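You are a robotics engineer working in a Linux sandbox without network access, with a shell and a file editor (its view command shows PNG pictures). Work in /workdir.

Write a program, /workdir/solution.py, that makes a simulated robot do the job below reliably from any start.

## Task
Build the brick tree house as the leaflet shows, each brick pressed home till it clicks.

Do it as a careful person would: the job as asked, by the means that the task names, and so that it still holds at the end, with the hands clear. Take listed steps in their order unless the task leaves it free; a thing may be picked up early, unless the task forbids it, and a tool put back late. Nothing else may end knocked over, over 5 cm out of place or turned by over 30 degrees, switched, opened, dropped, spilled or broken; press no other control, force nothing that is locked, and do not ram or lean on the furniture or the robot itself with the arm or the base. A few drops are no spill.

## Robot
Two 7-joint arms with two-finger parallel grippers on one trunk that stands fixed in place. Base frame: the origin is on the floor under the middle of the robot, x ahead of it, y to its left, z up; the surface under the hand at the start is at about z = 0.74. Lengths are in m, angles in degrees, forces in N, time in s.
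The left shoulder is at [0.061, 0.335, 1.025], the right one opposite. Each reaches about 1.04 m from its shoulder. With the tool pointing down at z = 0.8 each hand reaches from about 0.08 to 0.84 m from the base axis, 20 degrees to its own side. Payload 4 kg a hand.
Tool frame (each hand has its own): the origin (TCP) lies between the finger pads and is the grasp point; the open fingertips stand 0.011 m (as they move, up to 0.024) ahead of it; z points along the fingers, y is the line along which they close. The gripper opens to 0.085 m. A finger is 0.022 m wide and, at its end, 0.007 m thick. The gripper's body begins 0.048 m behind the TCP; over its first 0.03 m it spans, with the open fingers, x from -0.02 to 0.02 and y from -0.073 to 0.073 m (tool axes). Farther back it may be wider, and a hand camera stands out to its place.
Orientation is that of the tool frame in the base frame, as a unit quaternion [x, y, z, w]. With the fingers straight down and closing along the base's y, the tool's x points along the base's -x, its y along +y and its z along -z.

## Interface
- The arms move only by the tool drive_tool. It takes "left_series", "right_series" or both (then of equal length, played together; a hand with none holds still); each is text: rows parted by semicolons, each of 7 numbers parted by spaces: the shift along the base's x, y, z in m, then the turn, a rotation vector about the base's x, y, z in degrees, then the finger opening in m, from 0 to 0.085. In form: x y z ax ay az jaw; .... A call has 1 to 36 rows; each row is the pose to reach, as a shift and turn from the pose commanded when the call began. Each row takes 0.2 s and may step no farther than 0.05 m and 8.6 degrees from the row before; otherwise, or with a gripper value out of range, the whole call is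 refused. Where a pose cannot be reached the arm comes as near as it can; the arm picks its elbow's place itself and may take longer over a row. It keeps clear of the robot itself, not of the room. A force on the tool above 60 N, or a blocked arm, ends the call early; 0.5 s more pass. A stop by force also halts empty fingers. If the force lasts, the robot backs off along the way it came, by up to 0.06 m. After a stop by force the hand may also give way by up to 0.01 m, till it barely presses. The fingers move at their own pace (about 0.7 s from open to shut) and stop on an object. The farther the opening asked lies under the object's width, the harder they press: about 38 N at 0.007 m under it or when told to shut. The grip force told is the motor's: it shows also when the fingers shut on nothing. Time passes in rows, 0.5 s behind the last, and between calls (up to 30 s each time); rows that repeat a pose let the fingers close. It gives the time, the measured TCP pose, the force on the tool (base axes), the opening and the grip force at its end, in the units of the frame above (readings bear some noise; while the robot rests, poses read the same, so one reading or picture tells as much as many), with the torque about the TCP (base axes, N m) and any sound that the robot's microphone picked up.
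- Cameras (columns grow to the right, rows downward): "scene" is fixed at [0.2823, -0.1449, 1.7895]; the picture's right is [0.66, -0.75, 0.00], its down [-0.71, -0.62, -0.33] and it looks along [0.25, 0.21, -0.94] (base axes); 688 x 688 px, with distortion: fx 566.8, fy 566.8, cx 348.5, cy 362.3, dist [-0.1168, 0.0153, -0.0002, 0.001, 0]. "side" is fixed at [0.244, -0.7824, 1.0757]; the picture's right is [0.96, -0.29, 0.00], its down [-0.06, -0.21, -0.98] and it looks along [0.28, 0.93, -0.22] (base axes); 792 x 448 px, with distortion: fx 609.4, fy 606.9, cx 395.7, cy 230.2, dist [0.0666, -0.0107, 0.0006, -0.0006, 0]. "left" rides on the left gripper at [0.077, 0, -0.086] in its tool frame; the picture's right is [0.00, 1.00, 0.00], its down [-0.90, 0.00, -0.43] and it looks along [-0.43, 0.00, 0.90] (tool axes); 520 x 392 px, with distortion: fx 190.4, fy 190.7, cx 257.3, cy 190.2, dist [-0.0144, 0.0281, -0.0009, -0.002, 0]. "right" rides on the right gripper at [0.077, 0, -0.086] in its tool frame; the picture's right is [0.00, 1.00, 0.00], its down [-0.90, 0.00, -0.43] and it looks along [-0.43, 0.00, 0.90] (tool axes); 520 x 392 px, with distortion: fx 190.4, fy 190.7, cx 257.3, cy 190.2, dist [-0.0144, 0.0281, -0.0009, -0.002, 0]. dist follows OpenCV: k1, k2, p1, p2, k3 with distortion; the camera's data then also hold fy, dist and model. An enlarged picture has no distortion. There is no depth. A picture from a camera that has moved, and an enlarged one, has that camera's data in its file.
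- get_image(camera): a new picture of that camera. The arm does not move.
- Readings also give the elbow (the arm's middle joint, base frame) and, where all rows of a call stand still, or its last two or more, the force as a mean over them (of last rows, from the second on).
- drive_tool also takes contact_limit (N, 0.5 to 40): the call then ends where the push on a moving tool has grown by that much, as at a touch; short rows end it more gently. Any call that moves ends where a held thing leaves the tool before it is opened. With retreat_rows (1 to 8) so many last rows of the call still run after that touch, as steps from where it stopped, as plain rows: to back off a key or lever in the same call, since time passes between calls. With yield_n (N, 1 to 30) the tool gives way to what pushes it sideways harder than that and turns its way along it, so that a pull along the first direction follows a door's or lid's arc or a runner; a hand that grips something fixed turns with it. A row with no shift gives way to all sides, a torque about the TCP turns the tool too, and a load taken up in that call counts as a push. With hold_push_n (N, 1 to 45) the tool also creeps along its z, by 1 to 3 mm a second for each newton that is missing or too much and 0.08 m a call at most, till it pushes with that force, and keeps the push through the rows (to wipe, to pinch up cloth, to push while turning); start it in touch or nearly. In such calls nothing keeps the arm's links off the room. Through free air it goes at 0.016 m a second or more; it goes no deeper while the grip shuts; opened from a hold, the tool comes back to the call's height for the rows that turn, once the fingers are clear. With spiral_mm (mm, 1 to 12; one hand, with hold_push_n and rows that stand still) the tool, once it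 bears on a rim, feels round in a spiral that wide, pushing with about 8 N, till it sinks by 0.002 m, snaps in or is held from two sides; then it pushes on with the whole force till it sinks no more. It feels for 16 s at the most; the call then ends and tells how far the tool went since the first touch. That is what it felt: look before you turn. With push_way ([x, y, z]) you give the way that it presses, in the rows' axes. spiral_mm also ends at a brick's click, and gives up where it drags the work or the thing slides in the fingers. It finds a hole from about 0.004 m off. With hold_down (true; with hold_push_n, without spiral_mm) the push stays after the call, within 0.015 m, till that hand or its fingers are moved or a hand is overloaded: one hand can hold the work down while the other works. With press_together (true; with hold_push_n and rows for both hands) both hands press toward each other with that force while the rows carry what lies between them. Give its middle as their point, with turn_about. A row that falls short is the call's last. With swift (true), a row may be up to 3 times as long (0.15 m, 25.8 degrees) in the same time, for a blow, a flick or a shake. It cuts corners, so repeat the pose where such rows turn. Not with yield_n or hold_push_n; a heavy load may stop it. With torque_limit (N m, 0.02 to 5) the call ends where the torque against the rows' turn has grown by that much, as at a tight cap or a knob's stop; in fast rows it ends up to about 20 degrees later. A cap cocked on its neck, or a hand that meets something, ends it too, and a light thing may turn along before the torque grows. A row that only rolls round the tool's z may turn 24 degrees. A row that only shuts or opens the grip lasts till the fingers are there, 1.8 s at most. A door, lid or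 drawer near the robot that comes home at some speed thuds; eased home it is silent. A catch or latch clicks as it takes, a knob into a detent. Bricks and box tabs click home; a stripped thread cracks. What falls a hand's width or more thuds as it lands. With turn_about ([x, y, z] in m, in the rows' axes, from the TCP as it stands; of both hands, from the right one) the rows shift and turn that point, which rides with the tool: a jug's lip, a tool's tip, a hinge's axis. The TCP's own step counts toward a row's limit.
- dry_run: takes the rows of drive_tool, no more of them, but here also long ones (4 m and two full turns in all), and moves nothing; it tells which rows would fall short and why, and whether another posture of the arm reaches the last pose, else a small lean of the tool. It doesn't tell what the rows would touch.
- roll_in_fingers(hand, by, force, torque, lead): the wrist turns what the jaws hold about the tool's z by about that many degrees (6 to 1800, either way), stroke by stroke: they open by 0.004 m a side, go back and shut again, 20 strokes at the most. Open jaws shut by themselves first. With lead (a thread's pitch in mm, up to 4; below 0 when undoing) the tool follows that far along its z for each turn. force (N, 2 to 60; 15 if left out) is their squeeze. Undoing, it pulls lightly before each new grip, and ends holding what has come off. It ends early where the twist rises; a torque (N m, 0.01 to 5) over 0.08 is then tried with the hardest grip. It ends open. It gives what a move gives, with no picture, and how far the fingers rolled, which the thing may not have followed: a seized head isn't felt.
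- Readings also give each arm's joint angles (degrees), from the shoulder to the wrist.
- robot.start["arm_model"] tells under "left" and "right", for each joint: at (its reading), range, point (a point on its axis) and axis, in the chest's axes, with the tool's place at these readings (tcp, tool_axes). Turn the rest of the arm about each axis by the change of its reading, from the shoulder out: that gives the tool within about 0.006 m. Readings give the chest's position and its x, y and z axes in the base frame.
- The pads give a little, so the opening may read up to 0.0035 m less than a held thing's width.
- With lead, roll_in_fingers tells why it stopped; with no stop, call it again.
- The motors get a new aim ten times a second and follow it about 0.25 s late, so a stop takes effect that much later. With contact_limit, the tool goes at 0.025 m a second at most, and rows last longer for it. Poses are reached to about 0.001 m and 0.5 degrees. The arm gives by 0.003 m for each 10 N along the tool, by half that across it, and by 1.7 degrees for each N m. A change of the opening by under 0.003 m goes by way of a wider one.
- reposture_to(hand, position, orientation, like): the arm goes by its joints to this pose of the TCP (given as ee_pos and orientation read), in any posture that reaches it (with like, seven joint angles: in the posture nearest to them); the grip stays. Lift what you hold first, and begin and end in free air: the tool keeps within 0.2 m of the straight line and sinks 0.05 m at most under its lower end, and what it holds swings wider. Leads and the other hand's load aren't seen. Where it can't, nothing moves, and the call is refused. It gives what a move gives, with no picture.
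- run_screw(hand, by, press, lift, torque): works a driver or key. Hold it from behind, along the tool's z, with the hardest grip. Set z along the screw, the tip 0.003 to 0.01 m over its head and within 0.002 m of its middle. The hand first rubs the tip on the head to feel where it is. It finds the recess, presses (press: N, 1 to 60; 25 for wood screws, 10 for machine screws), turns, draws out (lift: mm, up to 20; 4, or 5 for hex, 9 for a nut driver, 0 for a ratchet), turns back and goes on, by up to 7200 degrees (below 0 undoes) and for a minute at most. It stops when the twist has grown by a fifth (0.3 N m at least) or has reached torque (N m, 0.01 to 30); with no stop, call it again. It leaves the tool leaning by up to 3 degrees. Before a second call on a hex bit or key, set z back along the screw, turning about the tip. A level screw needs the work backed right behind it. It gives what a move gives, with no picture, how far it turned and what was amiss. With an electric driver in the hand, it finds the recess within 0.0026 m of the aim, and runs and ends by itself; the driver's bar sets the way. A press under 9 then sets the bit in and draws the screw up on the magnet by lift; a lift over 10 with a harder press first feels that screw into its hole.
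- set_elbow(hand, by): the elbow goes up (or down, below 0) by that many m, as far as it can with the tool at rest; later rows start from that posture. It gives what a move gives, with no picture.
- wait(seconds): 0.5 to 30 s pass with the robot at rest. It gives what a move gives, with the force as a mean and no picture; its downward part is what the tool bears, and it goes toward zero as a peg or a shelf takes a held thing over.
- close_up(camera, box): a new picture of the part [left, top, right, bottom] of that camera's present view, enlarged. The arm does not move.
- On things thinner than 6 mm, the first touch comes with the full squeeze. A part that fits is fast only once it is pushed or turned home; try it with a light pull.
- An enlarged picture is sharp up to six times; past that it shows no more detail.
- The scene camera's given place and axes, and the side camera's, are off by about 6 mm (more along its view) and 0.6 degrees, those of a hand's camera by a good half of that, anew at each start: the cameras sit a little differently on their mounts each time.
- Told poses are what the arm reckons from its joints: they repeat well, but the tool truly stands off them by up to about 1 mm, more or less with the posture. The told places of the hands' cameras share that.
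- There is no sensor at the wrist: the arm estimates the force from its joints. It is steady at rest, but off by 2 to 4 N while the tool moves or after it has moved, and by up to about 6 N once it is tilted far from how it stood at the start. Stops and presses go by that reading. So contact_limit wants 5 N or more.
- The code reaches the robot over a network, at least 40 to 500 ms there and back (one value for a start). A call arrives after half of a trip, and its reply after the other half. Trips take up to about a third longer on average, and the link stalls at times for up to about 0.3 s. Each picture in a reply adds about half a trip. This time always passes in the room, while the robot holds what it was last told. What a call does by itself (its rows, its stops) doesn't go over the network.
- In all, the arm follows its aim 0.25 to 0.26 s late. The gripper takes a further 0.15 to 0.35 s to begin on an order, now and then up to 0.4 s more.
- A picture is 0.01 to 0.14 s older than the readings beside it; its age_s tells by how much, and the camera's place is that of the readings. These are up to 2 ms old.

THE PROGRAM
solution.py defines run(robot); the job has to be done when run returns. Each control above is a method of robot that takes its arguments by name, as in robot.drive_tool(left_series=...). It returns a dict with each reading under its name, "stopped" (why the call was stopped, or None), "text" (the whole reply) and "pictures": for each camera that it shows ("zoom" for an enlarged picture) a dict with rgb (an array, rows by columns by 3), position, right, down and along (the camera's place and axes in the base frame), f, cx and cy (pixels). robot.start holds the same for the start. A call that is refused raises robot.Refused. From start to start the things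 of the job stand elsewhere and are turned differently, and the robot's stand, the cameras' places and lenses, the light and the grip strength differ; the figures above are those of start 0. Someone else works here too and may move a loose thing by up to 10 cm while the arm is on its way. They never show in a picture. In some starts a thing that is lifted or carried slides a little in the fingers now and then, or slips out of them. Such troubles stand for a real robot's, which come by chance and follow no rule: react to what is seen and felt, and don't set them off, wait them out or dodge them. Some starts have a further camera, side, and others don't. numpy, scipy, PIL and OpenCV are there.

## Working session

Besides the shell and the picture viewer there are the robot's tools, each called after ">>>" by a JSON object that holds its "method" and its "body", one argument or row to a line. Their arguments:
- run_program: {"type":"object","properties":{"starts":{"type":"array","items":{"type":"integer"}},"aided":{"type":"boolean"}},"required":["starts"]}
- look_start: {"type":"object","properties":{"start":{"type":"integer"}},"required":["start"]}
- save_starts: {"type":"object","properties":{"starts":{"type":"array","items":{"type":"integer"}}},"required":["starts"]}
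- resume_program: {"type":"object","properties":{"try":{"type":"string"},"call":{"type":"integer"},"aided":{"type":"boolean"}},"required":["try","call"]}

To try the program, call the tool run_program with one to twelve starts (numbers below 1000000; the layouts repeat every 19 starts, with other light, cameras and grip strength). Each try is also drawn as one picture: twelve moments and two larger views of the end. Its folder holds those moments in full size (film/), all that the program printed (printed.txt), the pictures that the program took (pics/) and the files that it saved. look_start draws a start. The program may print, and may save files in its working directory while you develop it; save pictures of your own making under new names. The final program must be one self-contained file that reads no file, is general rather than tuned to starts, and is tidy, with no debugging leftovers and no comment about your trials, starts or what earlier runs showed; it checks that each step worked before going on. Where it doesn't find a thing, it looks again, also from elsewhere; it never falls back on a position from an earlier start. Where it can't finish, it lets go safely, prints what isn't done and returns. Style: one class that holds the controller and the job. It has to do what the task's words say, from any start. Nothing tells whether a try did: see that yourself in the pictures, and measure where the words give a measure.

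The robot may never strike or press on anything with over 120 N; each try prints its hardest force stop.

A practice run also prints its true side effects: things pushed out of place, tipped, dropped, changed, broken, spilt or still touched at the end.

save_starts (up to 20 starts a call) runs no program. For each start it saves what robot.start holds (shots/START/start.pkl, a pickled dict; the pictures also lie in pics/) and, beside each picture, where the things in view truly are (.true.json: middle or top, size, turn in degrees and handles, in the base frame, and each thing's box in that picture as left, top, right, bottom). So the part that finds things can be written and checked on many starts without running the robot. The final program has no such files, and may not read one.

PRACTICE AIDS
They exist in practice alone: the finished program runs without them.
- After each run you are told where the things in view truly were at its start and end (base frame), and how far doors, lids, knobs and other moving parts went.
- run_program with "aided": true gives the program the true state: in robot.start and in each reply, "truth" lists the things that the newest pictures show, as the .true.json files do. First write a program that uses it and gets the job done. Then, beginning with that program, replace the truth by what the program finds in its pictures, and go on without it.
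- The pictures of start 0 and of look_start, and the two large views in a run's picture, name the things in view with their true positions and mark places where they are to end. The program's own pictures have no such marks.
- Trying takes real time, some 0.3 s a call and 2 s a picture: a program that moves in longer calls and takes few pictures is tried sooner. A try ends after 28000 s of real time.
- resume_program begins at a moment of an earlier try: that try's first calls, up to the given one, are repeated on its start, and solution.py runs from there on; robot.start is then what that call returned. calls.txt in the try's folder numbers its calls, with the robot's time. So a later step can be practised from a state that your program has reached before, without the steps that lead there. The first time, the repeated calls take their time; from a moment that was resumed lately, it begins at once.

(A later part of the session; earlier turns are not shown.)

>>> {"method": "run_program", "body": {
  "starts": [749859,872138,109982,125265],
  "aided": true
}}

```text
start 749859: the program ran to its end; ended at 1318 s after 745 calls; force stops 0; side effects: none; picture: runs/036_start749859/film.png
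truly, at the start (base frame, m): green base plate middle [0.724, 0.251, 0.756], turned 8.0 degrees; brown two-by-two brick middle [0.454, 0.305, 0.757], turned -124.0 degrees; brown two-by-two brick middle [0.557, 0.648, 0.763], turned 5.0 degrees; brown two-by-two brick middle [0.784, 0.057, 0.763], turned 83.0 degrees; brown two-by-two brick middle [0.651, 0.56, 0.763], turned 177.0 degrees; orange two-by-eight building plate middle [0.626, 0.101, 0.756], turned 86.0 degrees; red two-by-four brick middle [0.507, 0.004, 0.763], turned 132.0 degrees; brown two-by-two brick middle [0.559, 0.223, 0.763], turned 122.0 degrees; yellow two-by-two brick middle [0.717, 0.454, 0.763], turned 77.0 degrees; red two-by-two brick middle [0.487, 0.133, 0.763], turned 35.0 degrees; brown two-by-two brick middle [0.546, 0.307, 0.763], turned 46.0 degrees; blue two-by-two sloped brick middle [0.57, 0.467, 0.763], turned -159.0 degrees; blue two-by-two sloped brick middle [0.554, -0.089, 0.763], turned -64.0 degrees; green two-by-six brick middle [0.513, 0.398, 0.763], turned 101.0 degrees; light green two-by-four brick middle [0.627, -0.157, 0.763], turned -10.0 degrees; green two-by-two brick middle [0.783, -0.077, 0.763], turned 27.0 degrees
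truly, at the end (base frame, m): green base plate middle [0.276, 0.17, 0.745], turned 113.0 degrees; brown two-by-two brick middle [0.453, 0.305, 0.757], turned -124.0 degrees; brown two-by-two brick middle [0.557, 0.648, 0.763], turned 5.0 degrees; brown two-by-two brick middle [0.784, 0.057, 0.763], turned 83.0 degrees; brown two-by-two brick middle [0.295, 0.126, 0.758], turned 23.0 degrees; orange two-by-eight building plate middle [0.626, 0.101, 0.756], turned 86.0 degrees; red two-by-four brick middle [0.507, 0.004, 0.763], turned 132.0 degrees; brown two-by-two brick middle [0.257, 0.214, 0.758], turned 23.0 degrees; yellow two-by-two brick middle [0.717, 0.454, 0.763], turned 77.0 degrees; red two-by-two brick middle [0.487, 0.133, 0.763], turned 35.0 degrees; brown two-by-two brick middle [0.294, 0.128, 0.781], turned 22.0 degrees; blue two-by-two sloped brick middle [0.57, 0.467, 0.763], turned -159.0 degrees; blue two-by-two sloped brick middle [0.554, -0.089, 0.763], turned -64.0 degrees; green two-by-six brick middle [0.513, 0.398, 0.763], turned 101.0 degrees; light green two-by-four brick middle [0.627, -0.157, 0.763], turned -10.0 degrees; green two-by-two brick middle [0.783, -0.077, 0.763], turned 27.0 degrees
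Trying again: the brown 2x2 is not between the fingers.
Trying again: the brown 2x2 is not between the fingers.
Trying again: the brown 2x2 doesn't stand in its place.
Trying again: the brown 2x2 has to be gripped anew.
Trying again: the brown 2x2 is not between the fingers.
Stopped: the next step doesn't succeed. Parts not built in: brown 2x2, brown 2x2, orange 2x8, red 2x4, brown 2x2, yellow 2x2, red 2x2, brown 2x2, blue slope, blue slope, green 2x6, light green 2x4, green 2x2. Parts not clicked home: 0.
real 1732 cpu 312 sim 1318 pics 161 calls 745

start 872138: the program ran to its end; ended at 297 s after 222 calls; force stops 0; side effects: none; picture: runs/036_start872138/film.png
truly, at the start (base frame, m): green base plate middle [0.593, 0.019, 0.756], turned -95.0 degrees; brown two-by-two brick middle [0.615, 0.409, 0.763], turned -118.0 degrees; brown two-by-two brick middle [0.521, 0.395, 0.763], turned 26.0 degrees; brown two-by-two brick middle [0.683, -0.064, 0.763], turned -110.0 degrees; brown two-by-two brick middle [0.784, 0.284, 0.763], turned 0.0 degrees; orange two-by-eight building plate middle [0.746, 0.138, 0.756], turned 82.0 degrees; red two-by-four brick middle [0.758, -0.038, 0.763], turned -17.0 degrees; brown two-by-two brick middle [0.826, 0.34, 0.763], turned -21.0 degrees; yellow two-by-two brick middle [0.527, 0.175, 0.763], turned -106.0 degrees; red two-by-two brick middle [0.462, -0.192, 0.752], turned -148.0 degrees; brown two-by-two brick middle [0.462, 0.322, 0.752], turned 13.0 degrees; blue two-by-two sloped brick middle [0.597, 0.162, 0.763], turned -147.0 degrees; blue two-by-two sloped brick middle [0.467, 0.022, 0.757], turned -90.0 degrees; green two-by-six brick middle [0.741, 0.029, 0.763], turned -10.0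 degrees; light green two-by-four brick middle [0.569, -0.19, 0.763], turned -140.0 degrees; green two-by-two brick middle [0.491, -0.055, 0.763], turned 63.0 degrees
truly, at the end (base frame, m): green base plate middle [0.59, 0.237, 0.779], turned 170.0 degrees; brown two-by-two brick middle [0.615, 0.409, 0.763], turned -118.0 degrees; brown two-by-two brick middle [0.641, 0.229, 0.802], turned -10.0 degrees; brown two-by-two brick middle [0.638, 0.229, 0.782], turned -100.0 degrees; brown two-by-two brick middle [0.784, 0.284, 0.763], turned 0.0 degrees; orange two-by-eight building plate middle [0.746, 0.138, 0.756], turned 82.0 degrees; red two-by-four brick middle [0.758, -0.038, 0.763], turned -17.0 degrees; brown two-by-two brick middle [0.826, 0.34, 0.763], turned -21.0 degrees; yellow two-by-two brick middle [0.527, 0.175, 0.763], turned -106.0 degrees; red two-by-two brick middle [0.462, -0.192, 0.752], turned -148.0 degrees; brown two-by-two brick middle [0.462, 0.322, 0.752], turned 13.0 degrees; blue two-by-two sloped brick middle [0.572, 0.234, 0.763], turned -145.0 degrees; blue two-by-two sloped brick middle [0.467, 0.022, 0.757], turned -90.0 degrees; green two-by-six brick middle [0.752, 0.033, 0.763], turned -12.0 degrees; light green two-by-four brick middle [0.569, -0.19, 0.763], turned -140.0 degrees; green two-by-two brick middle [0.491, -0.055, 0.763], turned 63.0 degrees
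Trying again: the brown 2x2 is not between the fingers.
Trying again: the brown 2x2 doesn't find its studs.
Trying again: the brown 2x2 doesn't find its studs.
Trying again: the brown 2x2 doesn't find its studs.
Trying again: the brown 2x2 doesn't find its studs.
Trying again: the left hand met something.
Trying again: the left hand falls short.
Stopped: the next step doesn't succeed. Parts not built in: brown 2x2, brown 2x2, brown 2x2, brown 2x2, orange 2x8, red 2x4, brown 2x2, yellow 2x2, red 2x2, brown 2x2, blue slope, blue slope, green 2x6, light green 2x4, green 2x2. Parts not clicked home: 0.
real 445 cpu 48 sim 296 pics 37 calls 222

start 109982: the program ran to its end; ended at 1480 s after 908 calls; force stops 0; side effects: none; picture: runs/036_start109982/film.png
truly, at the start (base frame, m): green base plate middle [0.536, 0.155, 0.756], turned -123.0 degrees; brown two-by-two brick middle [0.502, 0.518, 0.763], turned -9.0 degrees; brown two-by-two brick middle [0.494, 0.427, 0.763], turned 119.0 degrees; brown two-by-two brick middle [0.813, -0.068, 0.763], turned -150.0 degrees; brown two-by-two brick middle [0.691, 0.348, 0.763], turned -23.0 degrees; orange two-by-eight building plate middle [0.634, -0.275, 0.756], turned -165.0 degrees; red two-by-four brick middle [0.604, -0.113, 0.763], turned 160.0 degrees; brown two-by-two brick middle [0.522, 0.366, 0.763], turned 124.0 degrees; yellow two-by-two brick middle [0.649, 0.499, 0.763], turned -19.0 degrees; red two-by-two brick middle [0.578, -0.202, 0.763], turned -63.0 degrees; brown two-by-two brick middle [0.707, 0.235, 0.763], turned 112.0 degrees; blue two-by-two sloped brick middle [0.791, 0.31, 0.763], turned -74.0 degrees; blue two-by-two sloped brick middle [0.461, -0.064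, 0.752], turned 117.0 degrees; green two-by-six brick middle [0.819, 0.179, 0.763], turned -105.0 degrees; light green two-by-four brick middle [0.791, -0.154, 0.763], turned -169.0 degrees; green two-by-two brick middle [0.738, 0.099, 0.763], turned -165.0 degrees
truly, at the end (base frame, m): green base plate middle [0.535, 0.192, 0.756], turned -16.0 degrees; brown two-by-two brick middle [0.488, 0.205, 0.769], turned 164.0 degrees; brown two-by-two brick middle [0.489, 0.205, 0.807], turned 164.0 degrees; brown two-by-two brick middle [0.489, 0.205, 0.827], turned -106.0 degrees; brown two-by-two brick middle [0.581, 0.179, 0.769], turned 74.0 degrees; orange two-by-eight building plate middle [0.611, 0.281, 0.76], turned 99.0 degrees; red two-by-four brick middle [0.604, -0.113, 0.763], turned 160.0 degrees; brown two-by-two brick middle [0.581, 0.179, 0.788], turned 164.0 degrees; yellow two-by-two brick middle [0.649, 0.499, 0.763], turned -19.0 degrees; red two-by-two brick middle [0.578, -0.202, 0.763], turned -63.0 degrees; brown two-by-two brick middle [0.488, 0.205, 0.788], turned -106.0 degrees; blue two-by-two sloped brick middle [0.791, 0.31, 0.763], turned -74.0 degrees; blue two-by-two sloped brick middle [0.461, -0.064, 0.752], turned 117.0 degrees; green two-by-six brick middle [0.819, 0.179, 0.763], turned -105.0 degrees; light green two-by-four brick middle [0.791, -0.154, 0.763], turned -169.0 degrees; green two-by-two brick middle [0.738, 0.099, 0.763], turned -165.0 degrees
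Trying again: the brown 2x2 is not between the fingers.
Trying again: the brown 2x2 doesn't stand in its place.
Trying again: the brown 2x2 is not between the fingers.
In doubt: the brown 2x2 clicked but is not seen flush.
Trying again: the brown 2x2 is not between the fingers.
Trying again: the base plate is not in sight.
Trying again: the left hand falls short.
In doubt: the brown 2x2 clicked but is not seen flush.
Trying again: the orange 2x8 has to be gripped anew.
Trying again: the orange 2x8 has to be gripped anew.
Trying again: the orange 2x8 has to be gripped anew.
Trying again: the orange 2x8 has to be gripped anew.
Trying again: the orange 2x8 has to be gripped anew.
Trying again: the orange 2x8 has to be gripped anew.
Trying again: the orange 2x8 has to be gripped anew.
Stopped: the next step doesn't succeed. Parts not built in: orange 2x8, red 2x4, brown 2x2, yellow 2x2, red 2x2, brown 2x2, blue slope, blue slope, green 2x6, light green 2x4, green 2x2. Parts not clicked home: 0.
real 2042 cpu 330 sim 1480 pics 181 calls 908

start 125265: the program ran to its end; ended at 1688 s after 741 calls; force stops 0; side effects: none; picture: runs/036_start125265/film.png
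truly, at the start (base frame, m): green base plate middle [0.713, 0.066, 0.756], turned 14.0 degrees; brown two-by-two brick middle [0.689, 0.329, 0.763], turned -119.0 degrees; brown two-by-two brick middle [0.771, 0.47, 0.763], turned 153.0 degrees; brown two-by-two brick middle [0.663, -0.312, 0.763], turned -129.0 degrees; brown two-by-two brick middle [0.687, 0.435, 0.763], turned -48.0 degrees; orange two-by-eight building plate middle [0.805, -0.066, 0.756], turned 18.0 degrees; red two-by-four brick middle [0.651, -0.171, 0.763], turned -88.0 degrees; brown two-by-two brick middle [0.525, 0.195, 0.763], turned -95.0 degrees; yellow two-by-two brick middle [0.711, 0.172, 0.763], turned -169.0 degrees; red two-by-two brick middle [0.471, 0.049, 0.758], turned -140.0 degrees; brown two-by-two brick middle [0.531, 0.064, 0.763], turned 117.0 degrees; blue two-by-two sloped brick middle [0.773, 0.253, 0.763], turned -12.0 degrees; blue two-by-two sloped brick middle [0.464, -0.116, 0.757], turned -114.0 degrees; green two-by-six brick middle [0.513, 0.387, 0.763], turned 1.0 degrees; light green two-by-four brick middle [0.728, -0.2, 0.763], turned 29.0 degrees; green two-by-two brick middle [0.504, -0.185, 0.763], turned 27.0 degrees
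truly, at the end (base frame, m): green base plate middle [0.586, 0.117, 0.756], turned -20.0 degrees; brown two-by-two brick middle [0.632, 0.1, 0.769], turned 160.0 degrees; brown two-by-two brick middle [0.771, 0.47, 0.763], turned 153.0 degrees; brown two-by-two brick middle [0.541, 0.133, 0.788], turned 160.0 degrees; brown two-by-two brick middle [0.687, 0.435, 0.763], turned -48.0 degrees; orange two-by-eight building plate middle [0.586, 0.117, 0.802], turned -20.0 degrees; red two-by-four brick middle [0.651, -0.171, 0.763], turned -88.0 degrees; brown two-by-two brick middle [0.541, 0.133, 0.769], turned -110.0 degrees; yellow two-by-two brick middle [0.711, 0.172, 0.763], turned -169.0 degrees; red two-by-two brick middle [0.462, 0.071, 0.752], turned -107.0 degrees; brown two-by-two brick middle [0.632, 0.1, 0.788], turned 160.0 degrees; blue two-by-two sloped brick middle [0.773, 0.253, 0.763], turned -12.0 degrees; blue two-by-two sloped brick middle [0.464, -0.116, 0.757], turned -113.0 degrees; green two-by-six brick middle [0.513, 0.387, 0.763], turned 1.0 degrees; light green two-by-four brick middle [0.728, -0.2, 0.763], turned 29.0 degrees; green two-by-two brick middle [0.504, -0.185, 0.763], turned 27.0 degrees
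Trying again: the brown 2x2 is not between the fingers.
Trying again: the brown 2x2 doesn't stand in its place.
Trying again: the brown 2x2 is not between the fingers.
Trying again: the brown 2x2 is not between the fingers.
Trying again: the brown 2x2 doesn't stand in its place.
Trying again: the orange 2x8 is not between the fingers.
Trying again: the left hand falls short.
Stopped: not found: orange 2x8. Parts not built in: orange 2x8, red 2x4, brown 2x2, yellow 2x2, red 2x2, brown 2x2, blue slope, blue slope, green 2x6, light green 2x4, green 2x2. Parts not clicked home: 0.
real 2406 cpu 636 sim 1688 pics 154 calls 741
```

```bash
cd /workdir/runs; f() { grep -v "held scores\|plate fit\|drive press\|drive tamp" $1/trace.txt | awk -v a=$2 -v b=$3 '$1>=a && $1<=b' | sed 's/ T \[[^]]*\]//' | cut -c1-${4:-190}; }; f 036_start872138 85 200
```

```text
   87 c54     pic 13 calibrate right [ 572. -191.  761.] 0.16
   87 c54   offset right [-1.5  1.2  4. ]
   89 c57     pic 14 find_plate right [597.  18. 754.] 0.3
   89 c57   plate base plate@[593  20 755] tilt1 yaw85 m0.60
   97 c60     pic 15 inspect right [686. -63. 761.] 0.13
   97 c60      fresh: brown 2x2@[683 -63 761] tilt0 yaw69 m0.81 | missing 0
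   97 c60   TAKE brown 2x2@[683 -63 761] tilt0 yaw69 m0.81 right lean 0 gripcost 0.0 cost 0.3 open 0.048 SEAT 0
  109 c68     pic 16 align right [590. -18. 784.] 0.12
  109 c68      GAUGE align 0 off(tool xy) 0.35 -0.33 beside 0.69 above 30.08 30.31 turn [0.1 0.7 0.5]
  111 c70   !! DROP 0 brown 2x2 [-0.4 -2.8] 24.418701206896323
  115 c73      drive  right to [588.3 -31.4 792. ] err [ 1.   1.  16.1] 0.3deg F [-1.4, 0.8, 0.1] w 0.0224 J  stopped in row 4 (right hand): the force on the tool changed by as much as was a
  116 c74   !! drive RuntimeError('the brown 2x2 is not between the fingers')
  116 c74     FREE brown 2x2 0.0224 [588.8 -31.9 808.1] None None
  127 c81     pic 17 inspect left [519. 392. 761.] 0.13
  127 c81      fresh: brown 2x2@[521 395 761] tilt0 yaw26 m0.80 | missing 0
  127 c81   TAKE brown 2x2@[521 395 761] tilt0 yaw26 m0.80 left lean 0 gripcost 0.0 cost 0.2 open 0.048 SEAT 0
  138 c89     pic 18 align left [588. -38. 784.] 0.12
  138 c89      GAUGE align 0 off(tool xy) -0.41 -0.02 beside 0.68 above 30.34 30.38 turn [ 0.1  0.1 -1.2]
  140 c90      drive engage left to [589.2 -26.5 795.6] err [ 0.1 -1.  19.8] 0.6deg F [-2.3, -1.6, 0.4] w 0.0321 J  stopped in row 4 (left hand): the force on the tool changed by as much as 
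  142 c94     pic 19 align left [587. -38. 783.] 0.12
  142 c94      GAUGE align 0 off(tool xy) -0.63 0.45 beside 0.89 above 29.92 29.99 turn [-0.2 -0.1  0.2]
  144 c95      drive engage left to [589.3 -27.6 796.5] err [-0.1 -0.  19.2] 0.4deg F [0.6, 0.1, -0.2] w 0.0321 J  stopped in row 3 (left hand): the force on the tool changed by as much as w
  146 c99     pic 20 align left [587. -38. 782.] 0.12
  146 c99      GAUGE align 0 off(tool xy) -0.07 0.66 beside 0.76 above 29.25 29.32 turn [-0.1 -0.1 -0.2]
  148 c100     drive engage left to [589.4 -27.2 797. ] err [ 0.5  0.5 18.7] 0.3deg F [-1.5, -1.6, -0.7] w 0.0321 J  stopped in row 3 (left hand): the force on the tool changed by as much as
  149 c101    FREE brown 2x2 0.0321 [589.2 -26.4 845. ] None None
  159 c110    pic 21 inspect left [661. 208. 761.] 0.13
  159 c110     fresh: brown 2x2@[660 208 761] tilt0 yaw30 m0.82 | missing 0
  159 c110  TAKE brown 2x2@[660 208 761] tilt0 yaw30 m0.82 left lean 0 gripcost 0.0 cost 0.7 open 0.048 SEAT 0
  172 c118    pic 22 align left [589. -19. 783.] 0.12
  172 c118     GAUGE align 0 off(tool xy) -1.14 -0.13 beside 1.15 above 30.81 30.96 turn [ 0.1 -0.4  0.4]
  174 c119     drive engage left to [589.6 -26.6 795.3] err [-0.4 -0.4 19.5] 0.3deg F [-1.7, -1.4, 1.2] w 0.0316 J  stopped in row 4 (left hand): the force on the tool changed by as much as 
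  176 c123    pic 23 align left [589. -17. 782.] 0.12
  176 c123     GAUGE align 0 off(tool xy) 1.30 -0.58 beside 1.49 above 29.29 29.85 turn [ 0.4  1.6 -0.3]
  178 c124     drive engage left to [589.3 -26.6 795.7] err [ 0.   0.2 19.2] 0.4deg F [-3.3, -1.1, 0.7] w 0.0316 J  stopped in row 3 (left hand): the force on the tool changed by as much as 
  180 c128    pic 24 align left [589. -18. 782.] 0.12
  180 c128     GAUGE align 0 off(tool xy) 0.49 -0.57 beside 0.76 above 30.03 30.21 turn [ 0.5 -0.1  0.1]
  182 c129     drive engage left to [589.5 -26.3 795.3] err [-0.8 -0.8 19.6] 0.8deg F [-0.4, -2.6, 2.2] w 0.0316 J  stopped in row 4 (left hand): the force on the tool changed by as much as 
  183 c130    FREE brown 2x2 0.0316 [588.6 -26.  844.8] None None
  185 c131     drive  left to [588.7 -27.1 879.9] err [ 0.9  1.8 -0.4] 0.0deg F [-0.7, -2.5, -0.5] w 0.0316 J   []
  195 c140    pic 25 inspect left [661. 208. 761.] 0.13
  195 c140     fresh: brown 2x2@[662 207 761] tilt0 yaw100 m0.87 | missing 0
  195 c140  TAKE brown 2x2@[662 207 761] tilt0 yaw100 m0.87 left lean 0 gripcost 0.0 cost 2.2 open 0.048 SEAT 0
```

```bash
cd /workdir/runs; f() { grep -v "held scores\|plate fit\|drive press\|drive tamp\|drive engage" $1/trace.txt | awk -v a=$2 -v b=$3 '$1>=a && $1<=b' | sed 's/ T \[[^]]*\]//' | cut -c1-${4:-170}; }; f 036_start749859 150 460
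```

```text
  152 c86     pic 17 inspect left [658. 561. 761.] 0.13
  152 c86      fresh: brown 2x2@[651 561 761] tilt0 yaw88 m0.83 | missing 0
  152 c86   TAKE brown 2x2@[651 561 761] tilt0 yaw88 m0.83 left lean 0 gripcost 0.0 cost 0.1 open 0.048 SEAT 0
  162 c94     pic 18 align left [625. 251. 783.] 0.12
  162 c94      GAUGE align 0 off(tool xy) 1.09 -0.41 beside 1.17 above 30.62 30.69 turn [ 0.2 -0.1 -0.1]
  164 c96   !! DROP 0 brown 2x2 [-0.4 -1.5] 14.696502787649782
  168 c99      drive  left to [614.2 247.3 791.7] err [-0.1  0.5  9.2] 0.2deg F [-1.4, -0.3, 1.0] w 0.0287 J  stopped in row 3 (left hand): the force on the tool changed 
  171 c101  !! drive RuntimeError('the brown 2x2 is not between the fingers')
  171 c101    FREE brown 2x2 0.0241 [616.5 248.2 805.3] stopped in row 7 (left hand): the force on the tool changed by as much as was asked; the commanded pose now lies o
  176 c106    pic 19 take_stock left [616. 248. 751.] 0.32
  176 c106     fresh: brown 2x2@[614 247 767] tilt0 yaw8 m0.76; brown 2x2@[546 307 761] tilt0 yaw47 m0.73; brown 2x2@[453 304 755] tilt21 yaw56 m0.70; brown 2x2@[613 366 
  182 c109    pic 20 inspect left [614. 247. 767.] 0.13
  182 c109     fresh: brown 2x2@[615 248 769] tilt6 yaw8 m0.65 | missing 0
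  182 c109  TAKE brown 2x2@[615 248 769] tilt6 yaw8 m0.65 left lean 1 gripcost 0.2 cost 2.1 open 0.048 SEAT 0
  193 c114    !! PRY
  194 c115     drive take left to [620.5 249.1 791. ] err [1.3 0.5 4.1] 0.6deg F [-0.6, -0.1, 5.5] w 0.0316 J   []
  194 c115    !! pried [-0.6, -0.1, 5.5] None None
  204 c120    pic 21 align left [608. 248. 785.] 0.12
  204 c120     GAUGE align 0 off(tool xy) -5.98 -0.92 beside 6.29 above 30.50 30.62 turn [-0.1 -0.4 -0.8]
  206 c123    pic 22 align left [601. 249. 785.] 0.12
  206 c123     GAUGE align 0 off(tool xy) 0.32 0.66 beside 0.88 above 30.21 30.31 turn [-0.3  0.1  0.1]
  211 c126    pic 23 engage left [602. 249. 757.] 0.12
  211 c126     GAUGE engage 0 off(tool xy) -0.00 -0.04 beside 0.05 above 3.16 3.33 turn [0.3 0.3 0.1]
  211 c126    press seat [607.4 248.5 790.1]
  217 c131    PRESSED 0 sunk True F 22 grip 25.5 clicked
  221 c136    pic 24 proud left [611. 249. 767.] 0.15
  221 c136    PROUD 0 0.31 scores ['0.65', '0.66'] clicks 1 real 338 cpu 44
  226 c139    pic 25 inspect left [613. 366. 761.] 0.13
  226 c139     fresh: brown 2x2@[615 366 761] tilt0 yaw40 m0.81 | missing 0
  226 c139  TAKE brown 2x2@[615 366 761] tilt0 yaw40 m0.81 left lean 0 gripcost 0.0 cost 0.2 open 0.048 SEAT 1
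  235 c147    pic 26 align left [715. 262. 783.] 0.12
  235 c147     GAUGE align 1 off(tool xy) -0.77 -1.27 beside 1.50 above 30.30 30.51 turn [0.5 0.3 0.1]
  238 c149  !! DROP 1 brown 2x2 [0.7 0.3] 21.305849439144666
  242 c152     drive  left to [707.7 259.8 791.8] err [ 0.2  0.6 17.6] 0.1deg F [-0.4, -0.2, 2.8] w 0.0229 J  stopped in row 3 (left hand): the force on the tool changed 
  243 c153  !! drive RuntimeError('the brown 2x2 is not between the fingers')
  243 c153    FREE brown 2x2 0.0229 [707.9 260.4 809.4] None None
  248 c158    pic 27 take_stock left [708. 260. 751.] 0.32
  248 c158     fresh: brown 2x2@[545 306 761] tilt0 yaw47 m0.74; brown 2x2@[708 260 772] tilt0 yaw7 m0.63 | missing 0
  255 c161    pic 28 inspect left [708. 260. 772.] 0.13
  255 c161     fresh: brown 2x2@[709 260 772] tilt0 yaw7 m0.71 | missing 0
  255 c161    !! SETTLE in place
  257 c164    pic 29 proud left [707. 260. 768.] 0.15
  257 c164    PROUD 1 4.05 scores ['0.69', '0.69'] clicks 1 real 385 cpu 51
  257 c164    !! TAMP 1
  262 c168    press seat [707.2 258.8 805.7]
  272 c176    PRESSED 1 sunk False F 40 grip 22.5 !! NO CLICK
  275 c180    pic 30 proud left [707. 259. 768.] 0.15
  275 c180    PROUD 1 3.82 scores ['0.68', '0.68'] clicks 1 real 417 cpu 52
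  275 c180    !! TAMP 1
  280 c184    press seat [707.6 258.9 805.7]
  291 c193    PRESSED 1 sunk False F 44 grip 23.1 !! NO CLICK
  294 c197    pic 31 proud left [708. 259. 768.] 0.15
  294 c197    PROUD 1 3.98 scores ['0.69', '0.69'] clicks 1 real 453 cpu 52
  294 c197  !! settle RuntimeError("the brown 2x2 doesn't stand in its place")
  294 c197    FREE None 0.0853 [708.5 242.2 827.6] None None
  303 c203    pic 32 inspect left [708. 259. 773.] 0.13
  303 c203     fresh: brown 2x2@[708 261 772] tilt0 yaw6 m0.75 | missing 0
  303 c203  TAKE brown 2x2@[708 261 772] tilt0 yaw6 m0.75 left lean 0 gripcost 0.0 cost 2.9 open 0.048 SEAT 1
  309 c207    !! PRY
  310 c208    !! pried [0.9, 0.2, 0.5] None None
  315 c212    pic 33 align left [716. 260. 783.] 0.12
  315 c212     !! GAUGE none
  318 c215    pic 34 find_plate left [660. 253. 756.] 0.3
  326 c218    pic 35 find_plate left [592. 225. 751.] 0.42
  334 c221    pic 36 find_plate left [370.  51. 751.] 0.3
  345 c225    pic 37 find_plate left [285. 146. 751.] 0.42
  345 c225  plate base plate@[275 170 743] tilt0 yaw114 m0.60
  345 c225    FREE brown 2x2 0.0316 [ 321.6  150.5 1064.8] None None
  366 c236    pic 38 inspect right [556.  85. 761.] 0.13
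  366 c236     fresh: brown 2x2@[556  86 761] tilt0 yaw178 m0.79 | missing 0
  366 c236  TAKE brown 2x2@[556  86 761] tilt0 yaw178 m0.79 right lean 0 gripcost 0.0 cost 0.2 open 0.048 SEAT 1
  379 c244    pic 39 align right [251. 224. 771.] 0.12
  379 c244     GAUGE align 1 off(tool xy) -0.21 -1.39 beside 1.27 above 29.56 29.64 turn [ 0.2 -0.1  0. ]
  383 c247    pic 40 engage right [253. 224. 744.] 0.12
  383 c247     GAUGE engage 1 off(tool xy) -0.22 -0.10 beside 0.24 above 3.26 3.57 turn [ 0.1 -1.  -0. ]
  383 c247    press seat [256.9 215.  776. ]
  387 c250    PRESSED 1 sunk True F 10 grip 25.6 clicked
  392 c255    pic 41 proud right [256. 215. 756.] 0.15
  392 c255    PROUD 1 0.05 scores ['0.78', '0.79'] clicks 2 real 608 cpu 74
  400 c260    pic 42 inspect left [545. 306. 761.] 0.13
  400 c260     fresh: brown 2x2@[546 309 761] tilt0 yaw51 m0.79 | missing 0
  400 c260  TAKE brown 2x2@[546 309 761] tilt0 yaw51 m0.79 left lean 8 gripcost 0.1 cost 0.6 open 0.048 SEAT 2
  410 c268    pic 43 align left [296. 119. 791.] 0.12
  410 c268     GAUGE align 2 off(tool xy) -0.71 2.35 beside 2.68 above 31.97 32.18 turn [0.3 0.5 0.7]
  413 c270  !! DROP 2 brown 2x2 [-0.7  0.9] 20.299364564043568
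  417 c273     drive  left to [296.5 125.2 799.5] err [-0.6 -0.3 14.9] 0.5deg F [-0.9, 1.0, 1.9] w 0.0252 J  stopped in row 2 (left hand): the force on the tool changed b
  418 c274  !! drive RuntimeError('the brown 2x2 is not between the fingers')
  418 c274    FREE brown 2x2 0.0252 [295.8 124.9 814.4] None None
  423 c279    pic 44 take_stock left [541. 314. 751.] 0.19
  423 c279     fresh:  | missing 1
  428 c282    pic 45 take_stock left [296. 125. 751.] 0.32
  428 c282     fresh:  | missing 1
  432 c285    pic 46 search_model left [277. 169. 761.] 0.2
  432 c285     fresh:  | missing 1
  446 c290    pic 47 inspect right [296. 128. 780.] 0.13
  446 c290     fresh:  | missing 0
  451 c293    pic 48 inspect right [296. 128. 780.] 0.16
  451 c293     fresh:  | missing 1
  458 c298    pic 49 take_stock left [296. 128. 751.] 0.32
  458 c298     fresh: brown 2x2@[453 305 755] tilt23 yaw56 m0.63 | missing 1
```

```bash
cd /workdir/runs; f() { grep -v "held scores\|plate fit\|drive press\|drive tamp\|drive engage\|press seat" $1/trace.txt | awk -v a=$2 -v b=$3 '$1>=a && $1<=b' | sed 's/ T \[[^]]*\]//' | cut -c1-${4:-150}; }; grep "fresh\|board" 036_start872138/trace.txt | head -12 | cut -c1-400; echo; f 036_start109982 130 760 | grep -v " pic "
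```

```text
   34 c32      fresh: yellow 2x2@[531 176 761] tilt0 yaw74 m0.74; red 2x2@[ 463 -195  750] tilt0 yaw31 m0.74; blue slope@[469  21 754] tilt19 yaw-91 m0.74; blue slope@[602 163 761] tilt0 yaw-147 m0.71; green 2x2@[493 -57 761] tilt0 yaw62 m0.68 | missing 10
   34 c32      fresh: orange 2x8@[750 139 754] tilt0 yaw82 m0.79; red 2x4@[761 -40 761] tilt0 yaw163 m0.75; green 2x6@[744  28 761] tilt0 yaw170 m0.67; brown 2x2@[685 -66 761] tilt0 yaw70 m0.66 | missing 6
   34 c32      fresh: brown 2x2@[686 -63 761] tilt0 yaw69 m0.67 | missing 6
   34 c32      fresh: green 2x2@[494 -54 761] tilt0 yaw62 m0.74; red 2x2@[ 464 -192  750] tilt0 yaw32 m0.65; light green 2x4@[ 572 -191  761] tilt0 yaw39 m0.64 | missing 5
   34 c32      fresh: yellow 2x2@[525 173 761] tilt0 yaw73 m0.81; brown 2x2@[612 405 761] tilt0 yaw62 m0.80; brown 2x2@[519 391 761] tilt0 yaw26 m0.80; blue slope@[594 160 761] tilt0 yaw-147 m0.77; brown 2x2@[461 319 750] tilt0 yaw13 m0.75 | missing 2
   34 c32      fresh: brown 2x2@[823 336 761] tilt0 yaw69 m0.85; blue slope@[596 160 761] tilt0 yaw-147 m0.84; brown 2x2@[781 281 761] tilt0 yaw-0 m0.75; orange 2x8@[744 136 754] tilt0 yaw82 m0.69 | missing 0
   34 c32      fresh: brown 2x2@[614 407 761] tilt0 yaw62 m0.77 | missing 0
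   34 c32      fresh: brown 2x2@[519 392 761] tilt0 yaw26 m0.79; brown 2x2@[460 320 750] tilt0 yaw13 m0.77; brown 2x2@[612 397 742] tilt18 yaw60 m0.67 | missing 0
   34 c32   board [662.6  47.8 751. ] [0.  0.  0.5] plate base plate@[597  18 754] tilt0 yaw85 m0.68 missing []
   97 c60      fresh: brown 2x2@[683 -63 761] tilt0 yaw69 m0.81 | missing 0
  127 c81      fresh: brown 2x2@[521 395 761] tilt0 yaw26 m0.80 | missing 0
  159 c110     fresh: brown 2x2@[660 208 761] tilt0 yaw30 m0.82 | missing 0

  139 c81      GAUGE align 0 off(tool xy) -0.76 -1.49 beside 2.05 above 30.92 31.12 turn [ 0.1  0.6 -0.8]
  142 c83   !! DROP 0 brown 2x2 [-0.4 -2.8] 24.418701206896323
  146 c86      drive  left to [561.1 105.5 791.4] err [ 0.8 -0.  17.4] 0.2deg F [-0.1, 2.0, 2.1] w 0.0231 J  stopped in row 4 (left hand): the force o
  146 c87   !! drive RuntimeError('the brown 2x2 is not between the fingers')
  146 c87     FREE brown 2x2 0.0228 [561.2 105.8 808.7] None None
  152 c92      fresh: brown 2x2@[708 235 761] tilt0 yaw22 m0.74; brown 2x2@[563 104 776] tilt0 yaw51 m0.57 | missing 0
  161 c97      fresh: brown 2x2@[562 108 773] tilt0 yaw52 m0.75 | missing 0
  161 c97     !! SETTLE in place
  173 c106    PROUD 0 !! None scores ['0.27', '0.72'] clicks 0 real 239 cpu 36
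  173 c106  !! settle RuntimeError("the brown 2x2 doesn't stand in its place")
  173 c106    FREE None 0.0853 [572.4 121.1 827.7] None None
  183 c113     fresh: brown 2x2@[563 105 772] tilt0 yaw53 m0.79 | missing 0
  183 c113  TAKE brown 2x2@[563 105 772] tilt0 yaw53 m0.79 left lean 0 gripcost 0.0 cost 0.7 open 0.048 SEAT 0
  190 c117    !! PRY
  192 c118    !! pried [2.3, 1.1, 1.8] None None
  197 c122     GAUGE align 0 off(tool xy) -2.47 0.33 beside 3.23 above 28.94 29.17 turn [ 0.3  0.5 -4.7]
  199 c125     GAUGE align 0 off(tool xy) -0.10 0.08 beside 0.17 above 30.02 30.09 turn [-0.2 -0.  -0.2]
  203 c128     GAUGE engage 0 off(tool xy) -0.37 -0.21 beside 0.46 above 3.31 3.44 turn [ 0.1 -0.3  0.2]
  207 c131    PRESSED 0 sunk True F 11 grip 21.9 clicked
  209 c132     drive release left to [563.5 110.2 786.6] err [-0.9 -0.   1.9] 0.1deg F [0.3, 0.3, -0.8] w 0.0456 J   []
  212 c136    PROUD 0 0.84 scores ['0.73', '0.73'] clicks 1 real 306 cpu 38
  215 c139     fresh: brown 2x2@[502 517 761] tilt0 yaw-9 m0.78 | missing 0
  215 c139  TAKE brown 2x2@[502 517 761] tilt0 yaw-9 m0.78 left lean 0 gripcost 0.0 cost 0.3 open 0.048 SEAT 1
  225 c147     GAUGE align 1 off(tool xy) -0.72 -0.61 beside 0.98 above 30.89 31.07 turn [ 0.6  0.1 -0.2]
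  228 c149  !! DROP 1 brown 2x2 [0.1 0.1] 12.315195438332001
  232 c152     drive  left to [622.3 185.8 791.4] err [0.  0.4 6.3] 0.3deg F [1.2, 2.1, -0.5] w 0.0316 J  stopped in row 2 (left hand): the force on t
  236 c156     GAUGE engage 1 off(tool xy) -0.87 0.08 beside 0.89 above 0.00 1.21 turn [-0.5 -3.9 -0. ]
  243 c161    PRESSED 1 sunk True F 20 grip 19.1 clicked
  247 c166    PROUD 1 0.39 scores ['0.73', '0.73'] clicks 2 real 360 cpu 40
  252 c169     fresh: brown 2x2@[522 365 761] tilt0 yaw34 m0.79 | missing 0
  252 c169  TAKE brown 2x2@[522 365 761] tilt0 yaw34 m0.79 left lean 0 gripcost 0.0 cost 0.4 open 0.048 SEAT 2
  262 c177     GAUGE align 2 off(tool xy) -0.41 -1.38 beside 1.56 above 30.98 31.07 turn [ 0.1  0.2 -0.5]
  264 c179  !! DROP 2 brown 2x2 [ 0.3 -0.3] 17.457507470612228
  269 c182     drive  left to [564.4 108.9 810.9] err [-0.3 -0.6 11.3] 0.5deg F [0.2, 0.1, -1.0] w 0.0252 J  stopped in row 3 (left hand): the force o
  270 c183  !! drive RuntimeError('the brown 2x2 is not between the fingers')
  270 c183    FREE brown 2x2 0.0252 [564.3 108.3 822.7] None None
  275 c188     fresh: brown 2x2@[709 235 761] tilt0 yaw22 m0.73 | missing 1
  281 c191     fresh: brown 2x2@[494 426 761] tilt0 yaw29 m0.82 | missing 1
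  285 c194     fresh:  | missing 1
  294 c197     fresh:  | missing 1
  299 c200     fresh:  | missing 1
  304 c203     fresh:  | missing 1
  310 c207     fresh:  | missing 1
  318 c210     fresh: green 2x2@[738  99 761] tilt0 yaw15 m0.78; brown 2x2@[706 235 761] tilt0 yaw22 m0.75 | missing 1
  322 c213     fresh:  | missing 1
  333 c219     fresh: red 2x4@[ 604 -112  761] tilt0 yaw160 m0.76; blue slope@[460 -63 750] tilt0 yaw117 m0.72; red 2x2@[ 578 -201  761] tilt0 yaw26 m
  338 c222     fresh: blue slope@[461 -63 750] tilt0 yaw117 m0.77; red 2x4@[ 605 -112  761] tilt0 yaw160 m0.76 | missing 1
  350 c228     fresh: green 2x6@[819 178 761] tilt0 yaw76 m0.85; brown 2x2@[706 234 761] tilt0 yaw22 m0.67; green 2x2@[738  97 761] tilt0 yaw15 m0.65 
  358 c231     fresh: brown 2x2@[493 425 761] tilt0 yaw29 m0.77; blue slope@[792 310 761] tilt0 yaw-73 m0.76; yellow 2x2@[648 499 761] tilt0 yaw71 m0.
  362 c234     fresh: brown 2x2@[494 427 761] tilt0 yaw28 m0.67 | missing 1
  373 c240     fresh: brown 2x2@[814 -66 761] tilt0 yaw30 m0.73; light green 2x4@[ 792 -153  761] tilt0 yaw11 m0.62 | missing 1
  386 c246     fresh: blue slope@[791 309 761] tilt0 yaw-74 m0.74 | missing 1
  404 c252     fresh: orange 2x8@[ 634 -273  754] tilt0 yaw15 m0.77 | missing 1
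  407 c255     fresh:  | missing 1
  412 c258     fresh:  | missing 1
  423 c264     fresh: yellow 2x2@[649 498 761] tilt0 yaw71 m0.63 | missing 1
  427 c267     fresh:  | missing 1
  430 c270     fresh:  | missing 1
  438 c274     fresh: brown 2x2@[708 234 761] tilt0 yaw22 m0.71; green 2x2@[740  98 761] tilt0 yaw15 m0.70; green 2x6@[821 179 761] tilt0 yaw76 m0.68 
  443 c277     fresh:  | missing 1
  449 c281     fresh:  | missing 1
  462 c288     fresh: red 2x4@[ 604 -114  761] tilt0 yaw160 m0.80; blue slope@[460 -65 750] tilt0 yaw117 m0.65; brown 2x2@[814 -68 761] tilt0 yaw30 m0
  467 c291     fresh: red 2x4@[ 604 -114  761] tilt0 yaw160 m0.66; red 2x2@[ 578 -203  761] tilt0 yaw27 m0.66; blue slope@[461 -65 750] tilt0 yaw117 m
  480 c297     fresh: green 2x6@[820 177 761] tilt0 yaw76 m0.82; brown 2x2@[707 233 761] tilt0 yaw22 m0.79; blue slope@[791 309 761] tilt0 yaw-73 m0.7
  490 c300     fresh: yellow 2x2@[650 498 761] tilt0 yaw71 m0.77; brown 2x2@[494 425 761] tilt0 yaw29 m0.74 | missing 1
  495 c303     fresh: brown 2x2@[495 426 761] tilt0 yaw30 m0.63 | missing 1
  505 c309     fresh: light green 2x4@[ 791 -155  761] tilt0 yaw12 m0.69; brown 2x2@[813 -68 761] tilt0 yaw30 m0.69 | missing 1
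  517 c315     fresh: blue slope@[792 308 761] tilt0 yaw-73 m0.78; yellow 2x2@[649 496 761] tilt0 yaw71 m0.77 | missing 1
  533 c321     fresh: red 2x2@[ 578 -202  761] tilt0 yaw26 m0.70; orange 2x8@[ 634 -275  754] tilt0 yaw16 m0.60 | missing 1
  537 c324     fresh: orange 2x8@[ 635 -275  754] tilt0 yaw15 m0.74 | missing 1
  541 c327     fresh:  | missing 1
  552 c333     fresh:  | missing 1
  556 c336     fresh:  | missing 1
  559 c339     fresh:  | missing 1
  566 c342     fresh: brown 2x2@[494 426 761] tilt0 yaw29 m0.85 | missing 1
  566 c342  TAKE brown 2x2@[494 426 761] tilt0 yaw29 m0.85 left lean 0 gripcost 0.0 cost 0.4 open 0.048 SEAT 2
  576 c350     GAUGE align 2 off(tool xy) 0.47 0.31 beside 0.66 above 31.48 31.61 turn [0.1 0.4 0.4]
  599 c364    PROUD 2 !! None scores ['0.34', '0.33'] clicks 3 real 803 cpu 128
  602 c367     fresh: brown 2x2@[707 234 761] tilt0 yaw22 m0.82 | missing 1
  602 c367  TAKE brown 2x2@[707 234 761] tilt0 yaw22 m0.82 left lean 0 gripcost 0.0 cost 0.4 open 0.048 SEAT 3
  610 c375     GAUGE align 3 off(tool xy) 0.89 -0.56 beside 1.04 above 30.71 30.87 turn [ 0.2 -0.4  0.1]
  613 c377  !! DROP 3 brown 2x2 [0.4 0.2] 17.604652434435952
  617 c380     drive  left to [622.8 183.9 810.9] err [-0.   0.1 12.3] 0.4deg F [0.7, 0.4, 0.1] w 0.0252 J  stopped in row 3 (left hand): the force on
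  618 c381  !! drive RuntimeError('the brown 2x2 is not between the fingers')
  618 c381    FREE brown 2x2 0.0252 [622.7 183.8 823.4] None None
  625 c386     fresh:  | missing 2
  632 c389     fresh:  | missing 2
  636 c392     fresh:  | missing 2
  646 c395     fresh: brown 2x2@[568 110 810] tilt0 yaw52 m0.73 | missing 1
  646 c395  TAKE brown 2x2@[568 110 810] tilt0 yaw52 m0.73 left lean 0 gripcost 0.0 cost 0.8 open 0.048 SEAT 3
  652 c399    !! PRY
  653 c400    !! pried [0.3, 0.5, 1.8] None None
  658 c404     GAUGE align 3 off(tool xy) -0.83 1.03 beside 1.37 above 29.95 30.00 turn [-0.1 -0.1 -0.7]
  663 c409     GAUGE align 3 off(tool xy) -0.93 0.12 beside 0.90 above 21.88 21.97 turn [-0.2  0.1  0.2]
  692 c422  !! find_plate RuntimeError('the base plate is not in sight')
  692 c422    FREE brown 2x2 0.0316 [ 438.6  121.8 1066. ] None None
  700 c425     drive set_down left to [542.  269.3 811.2] err [ 1.7 -2.3 13.5] 0.9deg F [-3.8, -5.0, 24.4] w 0.0316 J   ['heard: click, click']
  701 c426     drive set_down left to [542.  269.3 811.2] err [2.4 0.1 0.9] 0.9deg F [1.3, -4.7, 25.5] w 0.0316 J   []
  702 c427     drive set_down left to [542.  269.3 811.2] err [2.4 0.1 0.5] 0.3deg F [4.1, -4.2, 24.9] w 0.0316 J   []
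  702 c427  !! free_hand RuntimeError('the left hand falls short')
  702 c427    FREE brown 2x2 0.0316 [544.4 269.4 811.7] None None
  704 c428     drive  left to [544.4 269.4 846.7] err [ -7.3   2.8 -14.4] 1.6deg F [2.3, 0.9, -0.8] w 0.0316 J   []
  708 c432     drive set_down left to [541.8 270.1 781.2] err [ 0.5 -0.4 30.5] 0.2deg F [0.9, 0.5, 1.2] w 0.0316 J  stopped in row 2 (left hand): the 
  710 c434  DRAG base plate@[592 143 765] tilt0 yaw52 m0.60 [25.6  6.5 -0. ]
  714 c436     drive drag left to [584.  142.5 820.8] err [ 0.1  0.5 -0. ] 0.2deg F [-1.2, 0.8, 0.7] w 0.0 J   []
  714 c437     drive drag left to [584.  142.5 820.8] err [-0.   0.5 -0. ] 0.2deg F [-1.1, 0.8, 0.7] w 0.0 J   []
  718 c438     drive drag left to [584.  142.5 779.8] err [-0.   0.5  5.5] 0.2deg F [-1.9, 2.1, 3.1] w 0.0 J  stopped in row 14 (left hand): the force
  721 c439     drive drag left to [609.6 149.5 785.3] err [ 0.2 -1.   0. ] 0.1deg F [-3.3, -1.9, 7.5] w 0.0 J   []
  722 c440     drive drag left to [609.8 148.5 825.3] err [ 0.   1.3 -3.8] 0.0deg F [0.4, 1.8, -0.4] w 0.0 J   []
  723 c441     drive drag left to [609.8 148.5 825.3] err [0.2 0.  0.1] 0.1deg F [-0.4, 2.0, -0.6] w 0.0 J   []
  725 c444  plate base plate@[590 236 754] tilt0 yaw137 m0.60
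  736 c448     fresh: green 2x2@[738  99 761] tilt0 yaw15 m0.77 | missing 2
  740 c451     fresh: green 2x6@[819 179 761] tilt0 yaw76 m0.83; green 2x2@[738  98 761] tilt0 yaw15 m0.66 | missing 2
  748 c454     fresh:  | missing 2
  755 c458     fresh:  | missing 2
  760 c461     fresh:  | missing 2
```

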